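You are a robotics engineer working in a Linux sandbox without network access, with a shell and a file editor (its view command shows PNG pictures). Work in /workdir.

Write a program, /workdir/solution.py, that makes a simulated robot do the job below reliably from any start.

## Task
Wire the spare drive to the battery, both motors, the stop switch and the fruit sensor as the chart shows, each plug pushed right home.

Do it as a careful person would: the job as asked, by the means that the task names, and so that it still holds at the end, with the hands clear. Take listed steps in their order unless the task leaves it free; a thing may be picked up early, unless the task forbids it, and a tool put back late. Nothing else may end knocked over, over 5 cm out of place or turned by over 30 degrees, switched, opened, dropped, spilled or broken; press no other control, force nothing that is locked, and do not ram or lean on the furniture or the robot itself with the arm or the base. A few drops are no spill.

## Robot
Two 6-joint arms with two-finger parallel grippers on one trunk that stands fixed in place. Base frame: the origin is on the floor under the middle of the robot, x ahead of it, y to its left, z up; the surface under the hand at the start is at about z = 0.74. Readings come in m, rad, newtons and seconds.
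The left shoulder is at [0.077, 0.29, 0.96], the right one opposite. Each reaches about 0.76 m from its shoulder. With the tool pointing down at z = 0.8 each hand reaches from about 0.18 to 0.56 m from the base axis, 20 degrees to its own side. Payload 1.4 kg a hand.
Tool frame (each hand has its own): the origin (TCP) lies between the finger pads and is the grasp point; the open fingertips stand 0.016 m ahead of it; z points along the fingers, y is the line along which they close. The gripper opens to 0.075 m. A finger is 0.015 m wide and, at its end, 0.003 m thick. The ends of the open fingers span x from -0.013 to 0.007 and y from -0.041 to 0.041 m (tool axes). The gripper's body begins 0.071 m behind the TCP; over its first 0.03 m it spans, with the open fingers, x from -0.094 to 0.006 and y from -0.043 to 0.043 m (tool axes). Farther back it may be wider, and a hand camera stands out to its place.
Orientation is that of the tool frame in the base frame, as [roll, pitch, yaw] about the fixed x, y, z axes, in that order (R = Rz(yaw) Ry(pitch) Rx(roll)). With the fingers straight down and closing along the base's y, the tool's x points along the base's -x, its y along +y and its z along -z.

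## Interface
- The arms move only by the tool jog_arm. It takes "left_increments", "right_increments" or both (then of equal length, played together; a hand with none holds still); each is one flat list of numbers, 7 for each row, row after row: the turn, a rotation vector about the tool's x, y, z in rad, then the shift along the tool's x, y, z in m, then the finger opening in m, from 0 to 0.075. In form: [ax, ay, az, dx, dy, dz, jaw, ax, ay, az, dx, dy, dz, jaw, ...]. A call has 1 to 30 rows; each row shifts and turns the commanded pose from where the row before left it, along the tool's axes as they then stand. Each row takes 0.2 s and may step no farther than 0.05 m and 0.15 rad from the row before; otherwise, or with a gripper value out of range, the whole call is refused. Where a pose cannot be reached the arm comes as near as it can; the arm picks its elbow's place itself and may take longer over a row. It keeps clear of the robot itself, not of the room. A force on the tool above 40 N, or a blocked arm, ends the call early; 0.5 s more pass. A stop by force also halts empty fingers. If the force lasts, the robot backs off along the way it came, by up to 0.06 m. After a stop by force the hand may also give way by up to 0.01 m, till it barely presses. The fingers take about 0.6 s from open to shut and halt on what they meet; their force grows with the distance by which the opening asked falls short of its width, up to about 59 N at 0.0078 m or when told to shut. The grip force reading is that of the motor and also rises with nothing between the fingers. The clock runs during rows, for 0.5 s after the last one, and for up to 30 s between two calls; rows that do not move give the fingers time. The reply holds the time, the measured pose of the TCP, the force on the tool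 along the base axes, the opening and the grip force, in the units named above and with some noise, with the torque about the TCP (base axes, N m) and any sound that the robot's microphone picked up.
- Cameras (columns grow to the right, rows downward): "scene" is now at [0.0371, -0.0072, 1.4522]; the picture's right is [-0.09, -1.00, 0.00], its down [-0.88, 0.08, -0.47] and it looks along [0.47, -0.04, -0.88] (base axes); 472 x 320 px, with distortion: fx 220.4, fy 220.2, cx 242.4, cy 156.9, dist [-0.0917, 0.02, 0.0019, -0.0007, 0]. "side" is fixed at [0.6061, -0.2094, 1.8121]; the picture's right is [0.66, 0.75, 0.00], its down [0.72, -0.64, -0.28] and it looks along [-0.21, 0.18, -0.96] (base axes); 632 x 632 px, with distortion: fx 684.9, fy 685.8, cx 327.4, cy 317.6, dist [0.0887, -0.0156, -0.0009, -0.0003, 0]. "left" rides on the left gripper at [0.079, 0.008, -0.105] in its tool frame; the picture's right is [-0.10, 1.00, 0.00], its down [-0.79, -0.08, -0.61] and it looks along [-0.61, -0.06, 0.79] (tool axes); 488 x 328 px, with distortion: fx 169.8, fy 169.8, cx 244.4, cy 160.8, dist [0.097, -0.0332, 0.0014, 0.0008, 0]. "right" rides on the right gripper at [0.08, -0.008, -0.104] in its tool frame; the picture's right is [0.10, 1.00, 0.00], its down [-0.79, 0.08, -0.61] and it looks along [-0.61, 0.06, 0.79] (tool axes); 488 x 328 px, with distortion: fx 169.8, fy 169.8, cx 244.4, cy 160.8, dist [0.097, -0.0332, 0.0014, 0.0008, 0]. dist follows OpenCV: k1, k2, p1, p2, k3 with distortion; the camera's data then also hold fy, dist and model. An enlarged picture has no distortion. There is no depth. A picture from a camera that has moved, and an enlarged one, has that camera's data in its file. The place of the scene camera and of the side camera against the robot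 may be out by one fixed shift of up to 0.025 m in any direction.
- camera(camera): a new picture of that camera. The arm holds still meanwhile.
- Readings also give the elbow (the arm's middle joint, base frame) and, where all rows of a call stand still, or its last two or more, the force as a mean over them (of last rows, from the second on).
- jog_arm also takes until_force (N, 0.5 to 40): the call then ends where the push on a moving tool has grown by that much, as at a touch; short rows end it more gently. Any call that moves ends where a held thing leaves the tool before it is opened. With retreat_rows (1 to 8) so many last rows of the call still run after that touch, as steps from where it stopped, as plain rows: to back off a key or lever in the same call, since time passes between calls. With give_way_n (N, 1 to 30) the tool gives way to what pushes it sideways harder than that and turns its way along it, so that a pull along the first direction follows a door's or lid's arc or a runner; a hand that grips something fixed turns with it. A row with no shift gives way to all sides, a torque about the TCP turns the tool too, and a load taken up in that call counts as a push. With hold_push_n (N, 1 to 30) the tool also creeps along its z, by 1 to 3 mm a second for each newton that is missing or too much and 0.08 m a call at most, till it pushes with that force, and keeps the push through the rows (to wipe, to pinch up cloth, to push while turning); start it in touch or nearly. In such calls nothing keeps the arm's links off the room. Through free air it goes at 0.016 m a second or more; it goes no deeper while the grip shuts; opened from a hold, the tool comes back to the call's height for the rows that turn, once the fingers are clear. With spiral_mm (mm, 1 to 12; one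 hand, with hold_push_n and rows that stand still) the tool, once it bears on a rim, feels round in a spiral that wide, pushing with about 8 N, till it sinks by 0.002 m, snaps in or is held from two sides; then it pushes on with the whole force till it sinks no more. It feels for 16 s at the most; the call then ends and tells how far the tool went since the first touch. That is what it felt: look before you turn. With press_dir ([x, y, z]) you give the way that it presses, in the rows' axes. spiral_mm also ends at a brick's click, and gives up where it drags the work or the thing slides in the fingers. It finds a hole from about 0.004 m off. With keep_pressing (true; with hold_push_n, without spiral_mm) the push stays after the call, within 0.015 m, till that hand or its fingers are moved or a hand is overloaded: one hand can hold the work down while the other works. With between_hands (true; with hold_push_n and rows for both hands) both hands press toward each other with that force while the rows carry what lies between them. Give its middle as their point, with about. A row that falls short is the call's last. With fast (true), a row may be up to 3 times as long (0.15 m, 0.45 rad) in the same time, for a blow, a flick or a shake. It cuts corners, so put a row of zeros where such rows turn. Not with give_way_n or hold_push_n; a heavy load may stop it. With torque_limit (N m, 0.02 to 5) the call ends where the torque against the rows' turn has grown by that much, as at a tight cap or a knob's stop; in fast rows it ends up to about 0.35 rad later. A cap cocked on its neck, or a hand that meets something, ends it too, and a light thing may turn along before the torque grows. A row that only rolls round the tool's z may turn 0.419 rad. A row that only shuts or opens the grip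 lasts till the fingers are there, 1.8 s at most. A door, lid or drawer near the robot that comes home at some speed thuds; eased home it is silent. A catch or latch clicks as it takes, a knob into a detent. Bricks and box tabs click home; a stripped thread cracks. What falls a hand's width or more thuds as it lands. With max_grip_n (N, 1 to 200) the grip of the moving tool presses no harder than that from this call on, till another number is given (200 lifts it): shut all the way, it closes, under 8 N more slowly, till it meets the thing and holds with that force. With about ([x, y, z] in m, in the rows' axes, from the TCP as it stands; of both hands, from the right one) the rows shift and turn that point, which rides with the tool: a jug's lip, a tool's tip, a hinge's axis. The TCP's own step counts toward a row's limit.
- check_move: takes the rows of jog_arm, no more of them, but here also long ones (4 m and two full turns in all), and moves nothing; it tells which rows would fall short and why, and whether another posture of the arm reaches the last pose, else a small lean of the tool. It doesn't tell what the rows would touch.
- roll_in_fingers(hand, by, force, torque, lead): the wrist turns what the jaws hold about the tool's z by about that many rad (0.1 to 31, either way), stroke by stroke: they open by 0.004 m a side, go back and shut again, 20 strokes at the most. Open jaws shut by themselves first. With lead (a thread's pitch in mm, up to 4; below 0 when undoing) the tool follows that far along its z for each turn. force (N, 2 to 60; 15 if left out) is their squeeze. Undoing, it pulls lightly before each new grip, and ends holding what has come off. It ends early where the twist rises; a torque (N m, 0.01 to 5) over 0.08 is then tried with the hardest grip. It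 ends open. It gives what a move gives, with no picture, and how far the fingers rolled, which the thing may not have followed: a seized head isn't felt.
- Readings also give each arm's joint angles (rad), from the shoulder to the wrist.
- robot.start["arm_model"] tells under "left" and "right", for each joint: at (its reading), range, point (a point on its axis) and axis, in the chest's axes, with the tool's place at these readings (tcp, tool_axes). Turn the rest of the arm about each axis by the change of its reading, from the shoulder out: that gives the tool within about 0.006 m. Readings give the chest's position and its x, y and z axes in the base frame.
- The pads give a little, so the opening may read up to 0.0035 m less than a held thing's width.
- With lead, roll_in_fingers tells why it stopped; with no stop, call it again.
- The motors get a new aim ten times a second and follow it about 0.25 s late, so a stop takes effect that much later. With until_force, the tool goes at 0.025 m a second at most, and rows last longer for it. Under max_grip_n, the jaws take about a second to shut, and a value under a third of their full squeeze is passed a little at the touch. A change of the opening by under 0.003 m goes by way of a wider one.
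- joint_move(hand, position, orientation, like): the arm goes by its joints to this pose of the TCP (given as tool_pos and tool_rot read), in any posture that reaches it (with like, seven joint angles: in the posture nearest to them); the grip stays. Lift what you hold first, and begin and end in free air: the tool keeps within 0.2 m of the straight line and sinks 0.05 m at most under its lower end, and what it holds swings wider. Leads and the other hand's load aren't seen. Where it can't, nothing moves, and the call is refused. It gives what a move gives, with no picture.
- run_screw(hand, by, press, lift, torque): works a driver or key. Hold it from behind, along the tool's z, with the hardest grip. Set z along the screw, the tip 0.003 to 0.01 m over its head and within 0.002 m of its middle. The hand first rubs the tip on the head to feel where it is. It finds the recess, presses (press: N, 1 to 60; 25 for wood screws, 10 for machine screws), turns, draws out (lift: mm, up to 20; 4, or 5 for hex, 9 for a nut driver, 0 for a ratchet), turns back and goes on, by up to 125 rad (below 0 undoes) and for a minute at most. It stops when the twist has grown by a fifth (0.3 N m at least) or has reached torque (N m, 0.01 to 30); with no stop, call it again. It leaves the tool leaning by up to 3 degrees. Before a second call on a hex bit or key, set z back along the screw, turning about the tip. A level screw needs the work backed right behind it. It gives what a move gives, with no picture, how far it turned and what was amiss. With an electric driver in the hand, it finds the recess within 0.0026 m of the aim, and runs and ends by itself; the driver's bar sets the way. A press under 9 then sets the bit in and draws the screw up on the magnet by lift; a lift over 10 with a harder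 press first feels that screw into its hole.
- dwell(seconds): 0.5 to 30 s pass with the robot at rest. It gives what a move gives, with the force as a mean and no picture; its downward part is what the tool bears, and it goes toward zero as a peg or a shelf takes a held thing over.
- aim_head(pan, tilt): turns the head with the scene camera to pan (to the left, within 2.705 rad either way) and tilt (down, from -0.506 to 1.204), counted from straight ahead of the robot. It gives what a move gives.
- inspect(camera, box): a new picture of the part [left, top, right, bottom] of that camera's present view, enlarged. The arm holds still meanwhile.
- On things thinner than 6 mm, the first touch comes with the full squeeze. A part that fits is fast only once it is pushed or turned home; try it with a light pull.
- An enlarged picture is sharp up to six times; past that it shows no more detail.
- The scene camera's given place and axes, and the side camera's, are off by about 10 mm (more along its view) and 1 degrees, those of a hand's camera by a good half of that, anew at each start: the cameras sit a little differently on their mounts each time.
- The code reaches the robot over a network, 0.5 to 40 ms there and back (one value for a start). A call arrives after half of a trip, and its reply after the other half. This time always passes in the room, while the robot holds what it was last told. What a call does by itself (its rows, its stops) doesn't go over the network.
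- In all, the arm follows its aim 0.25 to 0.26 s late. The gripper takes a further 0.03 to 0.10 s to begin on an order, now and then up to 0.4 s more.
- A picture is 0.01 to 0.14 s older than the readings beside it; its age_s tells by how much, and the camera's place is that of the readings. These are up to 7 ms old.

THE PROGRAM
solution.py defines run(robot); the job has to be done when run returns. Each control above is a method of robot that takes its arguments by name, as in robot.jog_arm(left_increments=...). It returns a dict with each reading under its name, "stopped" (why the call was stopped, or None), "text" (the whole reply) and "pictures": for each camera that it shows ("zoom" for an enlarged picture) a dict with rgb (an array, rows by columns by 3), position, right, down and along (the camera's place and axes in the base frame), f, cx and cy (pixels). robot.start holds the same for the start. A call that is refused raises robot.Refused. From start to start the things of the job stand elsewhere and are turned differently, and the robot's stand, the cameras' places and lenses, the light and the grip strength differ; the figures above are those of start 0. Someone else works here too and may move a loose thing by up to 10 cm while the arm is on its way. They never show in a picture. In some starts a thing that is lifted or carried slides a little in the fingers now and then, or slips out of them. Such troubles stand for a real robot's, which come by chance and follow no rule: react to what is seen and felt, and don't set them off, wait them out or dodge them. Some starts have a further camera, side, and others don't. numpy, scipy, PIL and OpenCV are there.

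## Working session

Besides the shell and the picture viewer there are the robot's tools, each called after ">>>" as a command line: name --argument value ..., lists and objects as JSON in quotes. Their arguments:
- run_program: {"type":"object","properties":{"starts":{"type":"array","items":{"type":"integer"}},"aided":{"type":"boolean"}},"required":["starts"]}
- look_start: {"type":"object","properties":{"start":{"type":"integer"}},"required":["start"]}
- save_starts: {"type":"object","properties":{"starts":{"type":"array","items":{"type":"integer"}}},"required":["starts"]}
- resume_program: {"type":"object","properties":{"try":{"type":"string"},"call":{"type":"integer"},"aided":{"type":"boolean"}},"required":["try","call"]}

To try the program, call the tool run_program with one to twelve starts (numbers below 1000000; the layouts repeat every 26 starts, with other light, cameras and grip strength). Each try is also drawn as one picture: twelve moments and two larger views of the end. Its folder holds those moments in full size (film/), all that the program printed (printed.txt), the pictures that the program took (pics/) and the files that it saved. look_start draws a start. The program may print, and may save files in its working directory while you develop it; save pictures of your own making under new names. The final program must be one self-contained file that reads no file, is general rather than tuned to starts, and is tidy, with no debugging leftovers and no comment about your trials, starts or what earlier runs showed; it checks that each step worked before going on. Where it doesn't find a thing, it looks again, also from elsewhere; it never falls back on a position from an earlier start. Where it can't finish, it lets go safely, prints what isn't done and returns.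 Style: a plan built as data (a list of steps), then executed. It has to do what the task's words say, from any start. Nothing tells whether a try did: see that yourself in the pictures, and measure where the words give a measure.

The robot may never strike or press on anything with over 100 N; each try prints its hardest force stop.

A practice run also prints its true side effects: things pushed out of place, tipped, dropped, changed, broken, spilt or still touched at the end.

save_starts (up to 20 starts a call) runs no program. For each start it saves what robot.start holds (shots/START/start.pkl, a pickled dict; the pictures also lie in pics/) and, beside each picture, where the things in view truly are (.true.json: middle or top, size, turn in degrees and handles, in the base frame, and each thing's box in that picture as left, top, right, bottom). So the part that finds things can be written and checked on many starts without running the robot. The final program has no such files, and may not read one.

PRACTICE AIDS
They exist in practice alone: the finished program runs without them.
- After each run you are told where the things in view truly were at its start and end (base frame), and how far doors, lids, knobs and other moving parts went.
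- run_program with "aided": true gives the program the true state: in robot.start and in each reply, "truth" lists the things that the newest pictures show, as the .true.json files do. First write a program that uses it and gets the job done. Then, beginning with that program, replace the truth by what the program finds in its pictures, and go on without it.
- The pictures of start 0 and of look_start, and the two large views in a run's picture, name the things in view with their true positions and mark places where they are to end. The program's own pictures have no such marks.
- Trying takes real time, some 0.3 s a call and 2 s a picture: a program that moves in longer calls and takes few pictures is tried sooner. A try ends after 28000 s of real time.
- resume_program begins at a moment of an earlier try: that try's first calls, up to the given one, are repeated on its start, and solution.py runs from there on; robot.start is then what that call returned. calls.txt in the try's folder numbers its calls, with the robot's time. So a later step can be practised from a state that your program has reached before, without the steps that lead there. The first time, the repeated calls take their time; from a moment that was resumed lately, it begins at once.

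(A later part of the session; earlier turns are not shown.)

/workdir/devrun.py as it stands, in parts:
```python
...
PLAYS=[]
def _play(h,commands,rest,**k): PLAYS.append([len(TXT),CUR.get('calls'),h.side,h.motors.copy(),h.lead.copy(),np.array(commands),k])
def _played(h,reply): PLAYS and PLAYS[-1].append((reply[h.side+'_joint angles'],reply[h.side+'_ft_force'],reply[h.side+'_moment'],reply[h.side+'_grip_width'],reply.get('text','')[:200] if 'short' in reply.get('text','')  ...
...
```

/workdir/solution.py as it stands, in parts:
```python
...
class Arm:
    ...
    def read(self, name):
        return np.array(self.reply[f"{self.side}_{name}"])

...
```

>>> run_program --starts '[6254,6280,6306,6332,6255,6281,6241,6256,6264,6242,6249,6257]'

```text
start 6254: the program ran to its end; ended at 0 s after 0 calls; force stops 0; side effects: none; picture: runs/044_start6254/film.png
truly, at the start (base frame, m): red lead middle [0.322, 0.192, 0.743]; red plug middle [0.309, 0.424, 0.748], turned 141.0 degrees; red plug middle [0.335, -0.041, 0.748], turned 57.0 degrees; blue lead middle [0.441, 0.055, 0.744]; blue plug middle [0.371, 0.275, 0.748], turned -149.0 degrees; blue plug middle [0.524, -0.16, 0.748], turned 29.0 degrees; yellow lead middle [0.455, -0.195, 0.744]; yellow plug middle [0.413, 0.033, 0.748], turned -119.0 degrees; yellow plug middle [0.516, -0.42, 0.748], turned 107.0 degrees; white lead middle [0.436, -0.066, 0.743]; white plug middle [0.473, 0.164, 0.748], turned -78.0 degrees; white plug middle [0.403, -0.294, 0.748], turned -95.0 degrees; green lead middle [0.401, 0.178, 0.744]; green plug middle [0.415, 0.41, 0.748], turned -168.0 degrees; green plug middle [0.389, -0.053, 0.748], turned 27.0 degrees
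truly, at the end (base frame, m): red lead middle [0.322, 0.192, 0.743]; red plug middle [0.309, 0.424, 0.748], turned 141.0 degrees; red plug middle [0.335, -0.041, 0.748], turned 57.0 degrees; blue lead middle [0.441, 0.055, 0.744]; blue plug middle [0.371, 0.275, 0.748], turned -149.0 degrees; blue plug middle [0.524, -0.16, 0.748], turned 29.0 degrees; yellow lead middle [0.455, -0.195, 0.744]; yellow plug middle [0.413, 0.033, 0.748], turned -119.0 degrees; yellow plug middle [0.516, -0.42, 0.748], turned 107.0 degrees; white lead middle [0.436, -0.066, 0.743]; white plug middle [0.473, 0.164, 0.748], turned -78.0 degrees; white plug middle [0.403, -0.294, 0.748], turned -95.0 degrees; green lead middle [0.401, 0.178, 0.744]; green plug middle [0.415, 0.41, 0.748], turned -168.0 degrees; green plug middle [0.389, -0.053, 0.748], turned 27.0 degrees
^^^^^^^^^^^^^^^^^^^^
  File "solution.py", line 1775, in g
    r=f(*a,**k)
  File "solution.py", line 1775, in g
    r=f(*a,**k)
  File "solution.py", line 862, in move
    self.follow(path[1:-1] + [self.solve(goals[-1], path[-1])[0]], **timing)
    ~~~~~~~~~~~^^^^^^^^^^^^^^^^^^^^^^^^^^^^^^^^^^^^^^^^^^^^^^^^^^^^^^^^^^^^^
  File "solution.py", line 636, in follow
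    self.play(commands, rest, pace)
    ~~~~~~~~~^^^^^^^^^^^^^^^^^^^^^^
  File "solution.py", line 1774, in g
    if before: before(*a,**k)
               ~~~~~~^^^^^^^^
TypeError: _play() takes 3 positional arguments but 4 were given

moves None cpu 0 calls None []

start 6280: the program ran to its end; ended at 0 s after 0 calls; force stops 0; side effects: none; picture: runs/044_start6280/film.png
truly, at the start (base frame, m): red lead middle [0.322, 0.192, 0.743]; red plug middle [0.309, 0.424, 0.748], turned 141.0 degrees; red plug middle [0.335, -0.041, 0.748], turned 57.0 degrees; blue lead middle [0.441, 0.055, 0.744]; blue plug middle [0.371, 0.275, 0.748], turned -149.0 degrees; blue plug middle [0.524, -0.16, 0.748], turned 29.0 degrees; yellow lead middle [0.455, -0.195, 0.744]; yellow plug middle [0.413, 0.033, 0.748], turned -119.0 degrees; yellow plug middle [0.516, -0.42, 0.748], turned 107.0 degrees; white lead middle [0.436, -0.066, 0.743]; white plug middle [0.473, 0.164, 0.748], turned -78.0 degrees; white plug middle [0.403, -0.294, 0.748], turned -95.0 degrees; green lead middle [0.401, 0.178, 0.744]; green plug middle [0.415, 0.41, 0.748], turned -168.0 degrees; green plug middle [0.389, -0.053, 0.748], turned 27.0 degrees
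truly, at the end (base frame, m): red lead middle [0.322, 0.192, 0.743]; red plug middle [0.309, 0.424, 0.748], turned 141.0 degrees; red plug middle [0.335, -0.041, 0.748], turned 57.0 degrees; blue lead middle [0.441, 0.055, 0.744]; blue plug middle [0.371, 0.275, 0.748], turned -149.0 degrees; blue plug middle [0.524, -0.16, 0.748], turned 29.0 degrees; yellow lead middle [0.455, -0.195, 0.744]; yellow plug middle [0.413, 0.033, 0.748], turned -119.0 degrees; yellow plug middle [0.516, -0.42, 0.748], turned 107.0 degrees; white lead middle [0.436, -0.066, 0.743]; white plug middle [0.473, 0.164, 0.748], turned -78.0 degrees; white plug middle [0.403, -0.294, 0.748], turned -95.0 degrees; green lead middle [0.401, 0.178, 0.744]; green plug middle [0.415, 0.41, 0.748], turned -168.0 degrees; green plug middle [0.389, -0.053, 0.748], turned 27.0 degrees
^^^^^^^^^^^^^^^^^^^^
  File "solution.py", line 1775, in g
    r=f(*a,**k)
  File "solution.py", line 1775, in g
    r=f(*a,**k)
  File "solution.py", line 862, in move
    self.follow(path[1:-1] + [self.solve(goals[-1], path[-1])[0]], **timing)
    ~~~~~~~~~~~^^^^^^^^^^^^^^^^^^^^^^^^^^^^^^^^^^^^^^^^^^^^^^^^^^^^^^^^^^^^^
  File "solution.py", line 636, in follow
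    self.play(commands, rest, pace)
    ~~~~~~~~~^^^^^^^^^^^^^^^^^^^^^^
  File "solution.py", line 1774, in g
    if before: before(*a,**k)
               ~~~~~~^^^^^^^^
TypeError: _play() takes 3 positional arguments but 4 were given

moves None cpu 0 calls None []

start 6306: the program ran to its end; ended at 0 s after 0 calls; force stops 0; side effects: none; picture: runs/044_start6306/film.png
truly, at the start (base frame, m): red lead middle [0.322, 0.192, 0.743]; red plug middle [0.309, 0.424, 0.748], turned 141.0 degrees; red plug middle [0.335, -0.041, 0.748], turned 57.0 degrees; blue lead middle [0.441, 0.055, 0.744]; blue plug middle [0.371, 0.275, 0.748], turned -149.0 degrees; blue plug middle [0.524, -0.16, 0.748], turned 29.0 degrees; yellow lead middle [0.455, -0.195, 0.744]; yellow plug middle [0.413, 0.033, 0.748], turned -119.0 degrees; yellow plug middle [0.516, -0.42, 0.748], turned 107.0 degrees; white lead middle [0.436, -0.066, 0.743]; white plug middle [0.473, 0.164, 0.748], turned -78.0 degrees; white plug middle [0.403, -0.294, 0.748], turned -95.0 degrees; green lead middle [0.401, 0.178, 0.744]; green plug middle [0.415, 0.41, 0.748], turned -168.0 degrees; green plug middle [0.389, -0.053, 0.748], turned 27.0 degrees
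truly, at the end (base frame, m): red lead middle [0.322, 0.192, 0.743]; red plug middle [0.309, 0.424, 0.748], turned 141.0 degrees; red plug middle [0.335, -0.041, 0.748], turned 57.0 degrees; blue lead middle [0.441, 0.055, 0.744]; blue plug middle [0.371, 0.275, 0.748], turned -149.0 degrees; blue plug middle [0.524, -0.16, 0.748], turned 29.0 degrees; yellow lead middle [0.455, -0.195, 0.744]; yellow plug middle [0.413, 0.033, 0.748], turned -119.0 degrees; yellow plug middle [0.516, -0.42, 0.748], turned 107.0 degrees; white lead middle [0.436, -0.066, 0.743]; white plug middle [0.473, 0.164, 0.748], turned -78.0 degrees; white plug middle [0.403, -0.294, 0.748], turned -95.0 degrees; green lead middle [0.401, 0.178, 0.744]; green plug middle [0.415, 0.41, 0.748], turned -168.0 degrees; green plug middle [0.389, -0.053, 0.748], turned 27.0 degrees
^^^^^^^^^^^^^^^^^^^^
  File "solution.py", line 1775, in g
    r=f(*a,**k)
  File "solution.py", line 1775, in g
    r=f(*a,**k)
  File "solution.py", line 862, in move
    self.follow(path[1:-1] + [self.solve(goals[-1], path[-1])[0]], **timing)
    ~~~~~~~~~~~^^^^^^^^^^^^^^^^^^^^^^^^^^^^^^^^^^^^^^^^^^^^^^^^^^^^^^^^^^^^^
  File "solution.py", line 636, in follow
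    self.play(commands, rest, pace)
    ~~~~~~~~~^^^^^^^^^^^^^^^^^^^^^^
  File "solution.py", line 1774, in g
    if before: before(*a,**k)
               ~~~~~~^^^^^^^^
TypeError: _play() takes 3 positional arguments but 4 were given

moves None cpu 0 calls None []

start 6332: the program ran to its end; ended at 0 s after 0 calls; force stops 0; side effects: none; picture: runs/044_start6332/film.png
truly, at the start (base frame, m): red lead middle [0.322, 0.192, 0.743]; red plug middle [0.309, 0.424, 0.748], turned 141.0 degrees; red plug middle [0.335, -0.041, 0.748], turned 57.0 degrees; blue lead middle [0.441, 0.055, 0.744]; blue plug middle [0.371, 0.275, 0.748], turned -149.0 degrees; blue plug middle [0.524, -0.16, 0.748], turned 29.0 degrees; yellow lead middle [0.455, -0.195, 0.744]; yellow plug middle [0.413, 0.033, 0.748], turned -119.0 degrees; yellow plug middle [0.516, -0.42, 0.748], turned 107.0 degrees; white lead middle [0.436, -0.066, 0.743]; white plug middle [0.473, 0.164, 0.748], turned -78.0 degrees; white plug middle [0.403, -0.294, 0.748], turned -95.0 degrees; green lead middle [0.401, 0.178, 0.744]; green plug middle [0.415, 0.41, 0.748], turned -168.0 degrees; green plug middle [0.389, -0.053, 0.748], turned 27.0 degrees
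truly, at the end (base frame, m): red lead middle [0.322, 0.192, 0.743]; red plug middle [0.309, 0.424, 0.748], turned 141.0 degrees; red plug middle [0.335, -0.041, 0.748], turned 57.0 degrees; blue lead middle [0.441, 0.055, 0.744]; blue plug middle [0.371, 0.275, 0.748], turned -149.0 degrees; blue plug middle [0.524, -0.16, 0.748], turned 29.0 degrees; yellow lead middle [0.455, -0.195, 0.744]; yellow plug middle [0.413, 0.033, 0.748], turned -119.0 degrees; yellow plug middle [0.516, -0.42, 0.748], turned 107.0 degrees; white lead middle [0.436, -0.066, 0.743]; white plug middle [0.473, 0.164, 0.748], turned -78.0 degrees; white plug middle [0.403, -0.294, 0.748], turned -95.0 degrees; green lead middle [0.401, 0.178, 0.744]; green plug middle [0.415, 0.41, 0.748], turned -168.0 degrees; green plug middle [0.389, -0.053, 0.748], turned 27.0 degrees
^^^^^^^^^^^^^^^^^^^^
  File "solution.py", line 1775, in g
    r=f(*a,**k)
  File "solution.py", line 1775, in g
    r=f(*a,**k)
  File "solution.py", line 862, in move
    self.follow(path[1:-1] + [self.solve(goals[-1], path[-1])[0]], **timing)
    ~~~~~~~~~~~^^^^^^^^^^^^^^^^^^^^^^^^^^^^^^^^^^^^^^^^^^^^^^^^^^^^^^^^^^^^^
  File "solution.py", line 636, in follow
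    self.play(commands, rest, pace)
    ~~~~~~~~~^^^^^^^^^^^^^^^^^^^^^^
  File "solution.py", line 1774, in g
    if before: before(*a,**k)
               ~~~~~~^^^^^^^^
TypeError: _play() takes 3 positional arguments but 4 were given

moves None cpu 0 calls None []

start 6255: the program ran to its end; ended at 0 s after 0 calls; force stops 0; side effects: none; picture: runs/044_start6255/film.png
truly, at the start (base frame, m): red lead middle [0.406, 0.201, 0.743]; red plug middle [0.402, 0.431, 0.748], turned -91.0 degrees; red plug middle [0.399, -0.03, 0.748], turned -100.0 degrees; blue lead middle [0.417, 0.051, 0.745]; blue plug middle [0.354, 0.273, 0.748], turned 5.0 degrees; blue plug middle [0.469, -0.176, 0.748], turned -110.0 degrees; yellow lead middle [0.384, -0.161, 0.743]; yellow plug middle [0.372, 0.071, 0.748], turned 113.0 degrees; yellow plug middle [0.396, -0.393, 0.748], turned 150.0 degrees; white lead middle [0.459, -0.059, 0.743]; white plug middle [0.49, 0.171, 0.748], turned 55.0 degrees; white plug middle [0.426, -0.29, 0.748], turned 54.0 degrees; green lead middle [0.506, 0.292, 0.743]; green plug middle [0.504, 0.525, 0.748], turned -1.0 degrees; green plug middle [0.505, 0.06, 0.748], turned -14.0 degrees
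truly, at the end (base frame, m): red lead middle [0.406, 0.201, 0.743]; red plug middle [0.402, 0.431, 0.748], turned -91.0 degrees; red plug middle [0.399, -0.03, 0.748], turned -100.0 degrees; blue lead middle [0.417, 0.051, 0.745]; blue plug middle [0.354, 0.273, 0.748], turned 5.0 degrees; blue plug middle [0.469, -0.176, 0.748], turned -110.0 degrees; yellow lead middle [0.384, -0.161, 0.743]; yellow plug middle [0.372, 0.071, 0.748], turned 113.0 degrees; yellow plug middle [0.396, -0.393, 0.748], turned 150.0 degrees; white lead middle [0.459, -0.059, 0.743]; white plug middle [0.49, 0.171, 0.748], turned 55.0 degrees; white plug middle [0.426, -0.29, 0.748], turned 54.0 degrees; green lead middle [0.506, 0.292, 0.743]; green plug middle [0.504, 0.525, 0.748], turned -1.0 degrees; green plug middle [0.505, 0.06, 0.748], turned -14.0 degrees
^^^^^^^^^^^^^^^^^^^^
  File "solution.py", line 1775, in g
    r=f(*a,**k)
  File "solution.py", line 1775, in g
    r=f(*a,**k)
  File "solution.py", line 862, in move
    self.follow(path[1:-1] + [self.solve(goals[-1], path[-1])[0]], **timing)
    ~~~~~~~~~~~^^^^^^^^^^^^^^^^^^^^^^^^^^^^^^^^^^^^^^^^^^^^^^^^^^^^^^^^^^^^^
  File "solution.py", line 636, in follow
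    self.play(commands, rest, pace)
    ~~~~~~~~~^^^^^^^^^^^^^^^^^^^^^^
  File "solution.py", line 1774, in g
    if before: before(*a,**k)
               ~~~~~~^^^^^^^^
TypeError: _play() takes 3 positional arguments but 4 were given

moves None cpu 0 calls None []

start 6281: the program ran to its end; ended at 0 s after 0 calls; force stops 0; side effects: none; picture: runs/044_start6281/film.png
truly, at the start (base frame, m): red lead middle [0.406, 0.201, 0.743]; red plug middle [0.402, 0.431, 0.748], turned -91.0 degrees; red plug middle [0.399, -0.03, 0.748], turned -100.0 degrees; blue lead middle [0.417, 0.051, 0.745]; blue plug middle [0.354, 0.273, 0.748], turned 5.0 degrees; blue plug middle [0.469, -0.176, 0.748], turned -110.0 degrees; yellow lead middle [0.384, -0.161, 0.743]; yellow plug middle [0.372, 0.071, 0.748], turned 113.0 degrees; yellow plug middle [0.396, -0.393, 0.748], turned 150.0 degrees; white lead middle [0.459, -0.059, 0.743]; white plug middle [0.49, 0.171, 0.748], turned 55.0 degrees; white plug middle [0.426, -0.29, 0.748], turned 54.0 degrees; green lead middle [0.506, 0.292, 0.743]; green plug middle [0.504, 0.525, 0.748], turned -1.0 degrees; green plug middle [0.505, 0.06, 0.748], turned -14.0 degrees
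truly, at the end (base frame, m): red lead middle [0.406, 0.201, 0.743]; red plug middle [0.402, 0.431, 0.748], turned -91.0 degrees; red plug middle [0.399, -0.03, 0.748], turned -100.0 degrees; blue lead middle [0.417, 0.051, 0.745]; blue plug middle [0.354, 0.273, 0.748], turned 5.0 degrees; blue plug middle [0.469, -0.176, 0.748], turned -110.0 degrees; yellow lead middle [0.384, -0.161, 0.743]; yellow plug middle [0.372, 0.071, 0.748], turned 113.0 degrees; yellow plug middle [0.396, -0.393, 0.748], turned 150.0 degrees; white lead middle [0.459, -0.059, 0.743]; white plug middle [0.49, 0.171, 0.748], turned 55.0 degrees; white plug middle [0.426, -0.29, 0.748], turned 54.0 degrees; green lead middle [0.506, 0.292, 0.743]; green plug middle [0.504, 0.525, 0.748], turned -1.0 degrees; green plug middle [0.505, 0.06, 0.748], turned -14.0 degrees
^^^^^^^^^^^^^^^^^^^^
  File "solution.py", line 1775, in g
    r=f(*a,**k)
  File "solution.py", line 1775, in g
    r=f(*a,**k)
  File "solution.py", line 862, in move
    self.follow(path[1:-1] + [self.solve(goals[-1], path[-1])[0]], **timing)
    ~~~~~~~~~~~^^^^^^^^^^^^^^^^^^^^^^^^^^^^^^^^^^^^^^^^^^^^^^^^^^^^^^^^^^^^^
  File "solution.py", line 636, in follow
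    self.play(commands, rest, pace)
    ~~~~~~~~~^^^^^^^^^^^^^^^^^^^^^^
  File "solution.py", line 1774, in g
    if before: before(*a,**k)
               ~~~~~~^^^^^^^^
TypeError: _play() takes 3 positional arguments but 4 were given

moves None cpu 0 calls None []

start 6241: the program ran to its end; ended at 0 s after 0 calls; force stops 0; side effects: none; picture: runs/044_start6241/film.png
truly, at the start (base frame, m): red lead middle [0.313, 0.052, 0.743]; red plug middle [0.365, 0.278, 0.748], turned 89.0 degrees; red plug middle [0.261, -0.175, 0.748], turned 48.0 degrees; blue lead middle [0.363, -0.195, 0.743]; blue plug middle [0.374, 0.038, 0.748], turned 41.0 degrees; blue plug middle [0.352, -0.427, 0.748], turned 121.0 degrees; yellow lead middle [0.28, -0.224, 0.743]; yellow plug middle [0.289, 0.008, 0.748], turned 86.0 degrees; yellow plug middle [0.271, -0.457, 0.748], turned 110.0 degrees; white lead middle [0.372, -0.277, 0.743]; white plug middle [0.38, -0.044, 0.748], turned 80.0 degrees; white plug middle [0.363, -0.51, 0.748], turned 49.0 degrees; green lead middle [0.415, 0.084, 0.743]; green plug middle [0.418, 0.316, 0.748], turned 64.0 degrees; green plug middle [0.413, -0.149, 0.748], turned 68.0 degrees
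truly, at the end (base frame, m): red lead middle [0.313, 0.052, 0.743]; red plug middle [0.365, 0.278, 0.748], turned 89.0 degrees; red plug middle [0.261, -0.175, 0.748], turned 48.0 degrees; blue lead middle [0.363, -0.195, 0.743]; blue plug middle [0.374, 0.038, 0.748], turned 41.0 degrees; blue plug middle [0.352, -0.427, 0.748], turned 121.0 degrees; yellow lead middle [0.28, -0.224, 0.743]; yellow plug middle [0.289, 0.008, 0.748], turned 86.0 degrees; yellow plug middle [0.271, -0.457, 0.748], turned 110.0 degrees; white lead middle [0.372, -0.277, 0.743]; white plug middle [0.38, -0.044, 0.748], turned 80.0 degrees; white plug middle [0.363, -0.51, 0.748], turned 49.0 degrees; green lead middle [0.415, 0.084, 0.743]; green plug middle [0.418, 0.316, 0.748], turned 64.0 degrees; green plug middle [0.413, -0.149, 0.748], turned 68.0 degrees
^^^^^^^^^^^^^^^^^^^^
  File "solution.py", line 1775, in g
    r=f(*a,**k)
  File "solution.py", line 1775, in g
    r=f(*a,**k)
  File "solution.py", line 862, in move
    self.follow(path[1:-1] + [self.solve(goals[-1], path[-1])[0]], **timing)
    ~~~~~~~~~~~^^^^^^^^^^^^^^^^^^^^^^^^^^^^^^^^^^^^^^^^^^^^^^^^^^^^^^^^^^^^^
  File "solution.py", line 636, in follow
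    self.play(commands, rest, pace)
    ~~~~~~~~~^^^^^^^^^^^^^^^^^^^^^^
  File "solution.py", line 1774, in g
    if before: before(*a,**k)
               ~~~~~~^^^^^^^^
TypeError: _play() takes 3 positional arguments but 4 were given

moves None cpu 0 calls None []

start 6256: the program ran to its end; ended at 0 s after 0 calls; force stops 0; side effects: none; picture: runs/044_start6256/film.png
truly, at the start (base frame, m): red lead middle [0.399, 0.098, 0.743]; red plug middle [0.414, 0.33, 0.748], turned 134.0 degrees; red plug middle [0.383, -0.135, 0.748], turned 50.0 degrees; blue lead middle [0.48, -0.203, 0.743]; blue plug middle [0.478, 0.029, 0.748], turned 44.0 degrees; blue plug middle [0.484, -0.436, 0.748], turned 125.0 degrees; yellow lead middle [0.322, -0.252, 0.743]; yellow plug middle [0.331, -0.02, 0.748], turned 107.0 degrees; yellow plug middle [0.313, -0.485, 0.748], turned 145.0 degrees; white lead middle [0.394, -0.266, 0.743]; white plug middle [0.414, -0.034, 0.748], turned 77.0 degrees; white plug middle [0.373, -0.498, 0.748], turned 46.0 degrees; green lead middle [0.444, 0.164, 0.743]; green plug middle [0.43, 0.396, 0.748], turned 68.0 degrees; green plug middle [0.458, -0.069, 0.748], turned 72.0 degrees
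truly, at the end (base frame, m): red lead middle [0.399, 0.098, 0.743]; red plug middle [0.414, 0.33, 0.748], turned 134.0 degrees; red plug middle [0.383, -0.135, 0.748], turned 50.0 degrees; blue lead middle [0.48, -0.203, 0.743]; blue plug middle [0.478, 0.029, 0.748], turned 44.0 degrees; blue plug middle [0.484, -0.436, 0.748], turned 125.0 degrees; yellow lead middle [0.322, -0.252, 0.743]; yellow plug middle [0.331, -0.02, 0.748], turned 107.0 degrees; yellow plug middle [0.313, -0.485, 0.748], turned 145.0 degrees; white lead middle [0.394, -0.266, 0.743]; white plug middle [0.414, -0.034, 0.748], turned 77.0 degrees; white plug middle [0.373, -0.498, 0.748], turned 46.0 degrees; green lead middle [0.444, 0.164, 0.743]; green plug middle [0.43, 0.396, 0.748], turned 68.0 degrees; green plug middle [0.458, -0.069, 0.748], turned 72.0 degrees
^^^^^^^^^^^^^^^^^^^^
  File "solution.py", line 1775, in g
    r=f(*a,**k)
  File "solution.py", line 1775, in g
    r=f(*a,**k)
  File "solution.py", line 862, in move
    self.follow(path[1:-1] + [self.solve(goals[-1], path[-1])[0]], **timing)
    ~~~~~~~~~~~^^^^^^^^^^^^^^^^^^^^^^^^^^^^^^^^^^^^^^^^^^^^^^^^^^^^^^^^^^^^^
  File "solution.py", line 636, in follow
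    self.play(commands, rest, pace)
    ~~~~~~~~~^^^^^^^^^^^^^^^^^^^^^^
  File "solution.py", line 1774, in g
    if before: before(*a,**k)
               ~~~~~~^^^^^^^^
TypeError: _play() takes 3 positional arguments but 4 were given

moves None cpu 0 calls None []

start 6264: the program ran to its end; ended at 0 s after 0 calls; force stops 0; side effects: none; picture: runs/044_start6264/film.png
truly, at the start (base frame, m): red lead middle [0.309, 0.033, 0.743]; red plug middle [0.362, 0.259, 0.748], turned -102.0 degrees; red plug middle [0.263, -0.195, 0.748], turned 87.0 degrees; blue lead middle [0.442, -0.16, 0.743]; blue plug middle [0.456, 0.072, 0.748], turned 40.0 degrees; blue plug middle [0.428, -0.393, 0.748], turned 120.0 degrees; yellow lead middle [0.292, -0.208, 0.745]; yellow plug middle [0.256, 0.021, 0.748], turned -109.0 degrees; yellow plug middle [0.323, -0.438, 0.748], turned -41.0 degrees; white lead middle [0.376, -0.105, 0.743]; white plug middle [0.385, 0.127, 0.748], turned 166.0 degrees; white plug middle [0.383, -0.337, 0.748], turned -66.0 degrees; green lead middle [0.352, 0.133, 0.744]; green plug middle [0.302, 0.36, 0.748], turned -44.0 degrees; green plug middle [0.409, -0.093, 0.748], turned -76.0 degrees
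truly, at the end (base frame, m): red lead middle [0.309, 0.033, 0.743]; red plug middle [0.362, 0.259, 0.748], turned -102.0 degrees; red plug middle [0.263, -0.195, 0.748], turned 87.0 degrees; blue lead middle [0.442, -0.16, 0.743]; blue plug middle [0.456, 0.072, 0.748], turned 40.0 degrees; blue plug middle [0.428, -0.393, 0.748], turned 120.0 degrees; yellow lead middle [0.292, -0.208, 0.745]; yellow plug middle [0.256, 0.021, 0.748], turned -109.0 degrees; yellow plug middle [0.323, -0.438, 0.748], turned -41.0 degrees; white lead middle [0.376, -0.105, 0.743]; white plug middle [0.385, 0.127, 0.748], turned 166.0 degrees; white plug middle [0.383, -0.337, 0.748], turned -66.0 degrees; green lead middle [0.352, 0.133, 0.744]; green plug middle [0.302, 0.36, 0.748], turned -44.0 degrees; green plug middle [0.409, -0.093, 0.748], turned -76.0 degrees
^^^^^^^^^^^^^^^^^^^^
  File "solution.py", line 1775, in g
    r=f(*a,**k)
  File "solution.py", line 1775, in g
    r=f(*a,**k)
  File "solution.py", line 862, in move
    self.follow(path[1:-1] + [self.solve(goals[-1], path[-1])[0]], **timing)
    ~~~~~~~~~~~^^^^^^^^^^^^^^^^^^^^^^^^^^^^^^^^^^^^^^^^^^^^^^^^^^^^^^^^^^^^^
  File "solution.py", line 636, in follow
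    self.play(commands, rest, pace)
    ~~~~~~~~~^^^^^^^^^^^^^^^^^^^^^^
  File "solution.py", line 1774, in g
    if before: before(*a,**k)
               ~~~~~~^^^^^^^^
TypeError: _play() takes 3 positional arguments but 4 were given

moves None cpu 0 calls None []

start 6242: the program ran to its end; ended at 0 s after 0 calls; force stops 0; side effects: none; picture: runs/044_start6242/film.png
truly, at the start (base frame, m): red lead middle [0.311, 0.096, 0.743]; red plug middle [0.347, 0.326, 0.748], turned 129.0 degrees; red plug middle [0.274, -0.134, 0.748], turned 45.0 degrees; blue lead middle [0.432, -0.252, 0.743]; blue plug middle [0.428, -0.019, 0.748], turned 44.0 degrees; blue plug middle [0.436, -0.484, 0.748], turned 125.0 degrees; yellow lead middle [0.3, -0.283, 0.743]; yellow plug middle [0.3, -0.05, 0.748], turned 110.0 degrees; yellow plug middle [0.301, -0.515, 0.748], turned 147.0 degrees; white lead middle [0.367, -0.308, 0.743]; white plug middle [0.37, -0.075, 0.748], turned 81.0 degrees; white plug middle [0.363, -0.541, 0.748], turned 50.0 degrees; green lead middle [0.426, 0.071, 0.743]; green plug middle [0.449, 0.303, 0.748], turned 59.0 degrees; green plug middle [0.403, -0.16, 0.748], turned 63.0 degrees
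truly, at the end (base frame, m): red lead middle [0.311, 0.096, 0.743]; red plug middle [0.347, 0.326, 0.748], turned 129.0 degrees; red plug middle [0.274, -0.134, 0.748], turned 45.0 degrees; blue lead middle [0.432, -0.252, 0.743]; blue plug middle [0.428, -0.019, 0.748], turned 44.0 degrees; blue plug middle [0.436, -0.484, 0.748], turned 125.0 degrees; yellow lead middle [0.3, -0.283, 0.743]; yellow plug middle [0.3, -0.05, 0.748], turned 110.0 degrees; yellow plug middle [0.301, -0.515, 0.748], turned 147.0 degrees; white lead middle [0.367, -0.308, 0.743]; white plug middle [0.37, -0.075, 0.748], turned 81.0 degrees; white plug middle [0.363, -0.541, 0.748], turned 50.0 degrees; green lead middle [0.426, 0.071, 0.743]; green plug middle [0.449, 0.303, 0.748], turned 59.0 degrees; green plug middle [0.403, -0.16, 0.748], turned 63.0 degrees
^^^^^^^^^^^^^^^^^^^^
  File "solution.py", line 1775, in g
    r=f(*a,**k)
  File "solution.py", line 1775, in g
    r=f(*a,**k)
  File "solution.py", line 862, in move
    self.follow(path[1:-1] + [self.solve(goals[-1], path[-1])[0]], **timing)
    ~~~~~~~~~~~^^^^^^^^^^^^^^^^^^^^^^^^^^^^^^^^^^^^^^^^^^^^^^^^^^^^^^^^^^^^^
  File "solution.py", line 636, in follow
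    self.play(commands, rest, pace)
    ~~~~~~~~~^^^^^^^^^^^^^^^^^^^^^^
  File "solution.py", line 1774, in g
    if before: before(*a,**k)
               ~~~~~~^^^^^^^^
TypeError: _play() takes 3 positional arguments but 4 were given

moves None cpu 0 calls None []

start 6249: the program ran to its end; ended at 0 s after 0 calls; force stops 0; side effects: none; picture: runs/044_start6249/film.png
truly, at the start (base frame, m): red lead middle [0.282, 0.217, 0.743]; red plug middle [0.286, 0.45, 0.748], turned 88.0 degrees; red plug middle [0.281, -0.016, 0.748], turned 81.0 degrees; blue lead middle [0.423, -0.021, 0.745]; blue plug middle [0.416, 0.209, 0.748], turned -116.0 degrees; blue plug middle [0.422, -0.252, 0.748], turned -91.0 degrees; yellow lead middle [0.283, -0.121, 0.743]; yellow plug middle [0.262, 0.111, 0.748], turned 109.0 degrees; yellow plug middle [0.304, -0.352, 0.748], turned 127.0 degrees; white lead middle [0.385, -0.121, 0.743]; white plug middle [0.42, 0.106, 0.748], turned 132.0 degrees; white plug middle [0.404, -0.351, 0.748], turned 110.0 degrees; green lead middle [0.363, 0.132, 0.743]; green plug middle [0.384, 0.364, 0.748], turned -73.0 degrees; green plug middle [0.346, -0.1, 0.748], turned -60.0 degrees; wiring chart middle [0.712, 0.076, 0.873], turned -92.0 degrees
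truly, at the end (base frame, m): red lead middle [0.282, 0.217, 0.743]; red plug middle [0.286, 0.45, 0.748], turned 88.0 degrees; red plug middle [0.281, -0.016, 0.748], turned 81.0 degrees; blue lead middle [0.423, -0.021, 0.745]; blue plug middle [0.416, 0.209, 0.748], turned -116.0 degrees; blue plug middle [0.422, -0.252, 0.748], turned -91.0 degrees; yellow lead middle [0.283, -0.121, 0.743]; yellow plug middle [0.262, 0.111, 0.748], turned 109.0 degrees; yellow plug middle [0.304, -0.352, 0.748], turned 127.0 degrees; white lead middle [0.385, -0.121, 0.743]; white plug middle [0.42, 0.106, 0.748], turned 132.0 degrees; white plug middle [0.404, -0.351, 0.748], turned 110.0 degrees; green lead middle [0.363, 0.132, 0.743]; green plug middle [0.384, 0.364, 0.748], turned -73.0 degrees; green plug middle [0.346, -0.1, 0.748], turned -60.0 degrees; wiring chart middle [0.712, 0.076, 0.873], turned -92.0 degrees
^^^^^^^^^^^^^^^^^^^^
  File "solution.py", line 1775, in g
    r=f(*a,**k)
  File "solution.py", line 1775, in g
    r=f(*a,**k)
  File "solution.py", line 862, in move
    self.follow(path[1:-1] + [self.solve(goals[-1], path[-1])[0]], **timing)
    ~~~~~~~~~~~^^^^^^^^^^^^^^^^^^^^^^^^^^^^^^^^^^^^^^^^^^^^^^^^^^^^^^^^^^^^^
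  File "solution.py", line 636, in follow
    self.play(commands, rest, pace)
    ~~~~~~~~~^^^^^^^^^^^^^^^^^^^^^^
  File "solution.py", line 1774, in g
    if before: before(*a,**k)
               ~~~~~~^^^^^^^^
TypeError: _play() takes 3 positional arguments but 4 were given

moves None cpu 0 calls None []

start 6257: the program ran to its end; ended at 0 s after 0 calls; force stops 0; side effects: none; picture: runs/044_start6257/film.png
truly, at the start (base frame, m): red lead middle [0.352, 0.196, 0.744]; red plug middle [0.312, 0.424, 0.748], turned -166.0 degrees; red plug middle [0.413, -0.029, 0.748], turned -54.0 degrees; blue lead middle [0.499, -0.137, 0.743]; blue plug middle [0.491, 0.095, 0.748], turned 45.0 degrees; blue plug middle [0.508, -0.37, 0.748], turned 126.0 degrees; yellow lead middle [0.467, -0.032, 0.743]; yellow plug middle [0.47, 0.201, 0.748], turned 109.0 degrees; yellow plug middle [0.463, -0.265, 0.748], turned 146.0 degrees; white lead middle [0.378, -0.028, 0.743]; white plug middle [0.382, 0.205, 0.748], turned 71.0 degrees; white plug middle [0.386, -0.261, 0.748], turned 93.0 degrees; green lead middle [0.368, 0.226, 0.744]; green plug middle [0.418, 0.452, 0.748], turned -148.0 degrees; green plug middle [0.324, -0.001, 0.748], turned 59.0 degrees
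truly, at the end (base frame, m): red lead middle [0.352, 0.196, 0.744]; red plug middle [0.312, 0.424, 0.748], turned -166.0 degrees; red plug middle [0.413, -0.029, 0.748], turned -54.0 degrees; blue lead middle [0.499, -0.137, 0.743]; blue plug middle [0.491, 0.095, 0.748], turned 45.0 degrees; blue plug middle [0.508, -0.37, 0.748], turned 126.0 degrees; yellow lead middle [0.467, -0.032, 0.743]; yellow plug middle [0.47, 0.201, 0.748], turned 109.0 degrees; yellow plug middle [0.463, -0.265, 0.748], turned 146.0 degrees; white lead middle [0.378, -0.028, 0.743]; white plug middle [0.382, 0.205, 0.748], turned 71.0 degrees; white plug middle [0.386, -0.261, 0.748], turned 93.0 degrees; green lead middle [0.368, 0.226, 0.744]; green plug middle [0.418, 0.452, 0.748], turned -148.0 degrees; green plug middle [0.324, -0.001, 0.748], turned 59.0 degrees
^^^^^^^^^^^^^^^^^^^^
  File "solution.py", line 1775, in g
    r=f(*a,**k)
  File "solution.py", line 1775, in g
    r=f(*a,**k)
  File "solution.py", line 862, in move
    self.follow(path[1:-1] + [self.solve(goals[-1], path[-1])[0]], **timing)
    ~~~~~~~~~~~^^^^^^^^^^^^^^^^^^^^^^^^^^^^^^^^^^^^^^^^^^^^^^^^^^^^^^^^^^^^^
  File "solution.py", line 636, in follow
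    self.play(commands, rest, pace)
    ~~~~~~~~~^^^^^^^^^^^^^^^^^^^^^^
  File "solution.py", line 1774, in g
    if before: before(*a,**k)
               ~~~~~~^^^^^^^^
TypeError: _play() takes 3 positional arguments but 4 were given

moves None cpu 0 calls None []
```

```bash
cd /workdir && sed -i 's/def _play(h,commands,rest,\*\*k)/def _play(h,commands,rest,pace=1,**k)/' devrun.py && grep -n "def _play(" devrun.py | cut -c1-80 && cat final_v4.py devrun.py > solution.py && python -c "import ast;ast.parse(open('solution.py').read())"
```

```text
66:def _play(h,commands,rest,pace=1,**k): PLAYS.append([len(TXT),CUR.get('calls'
```

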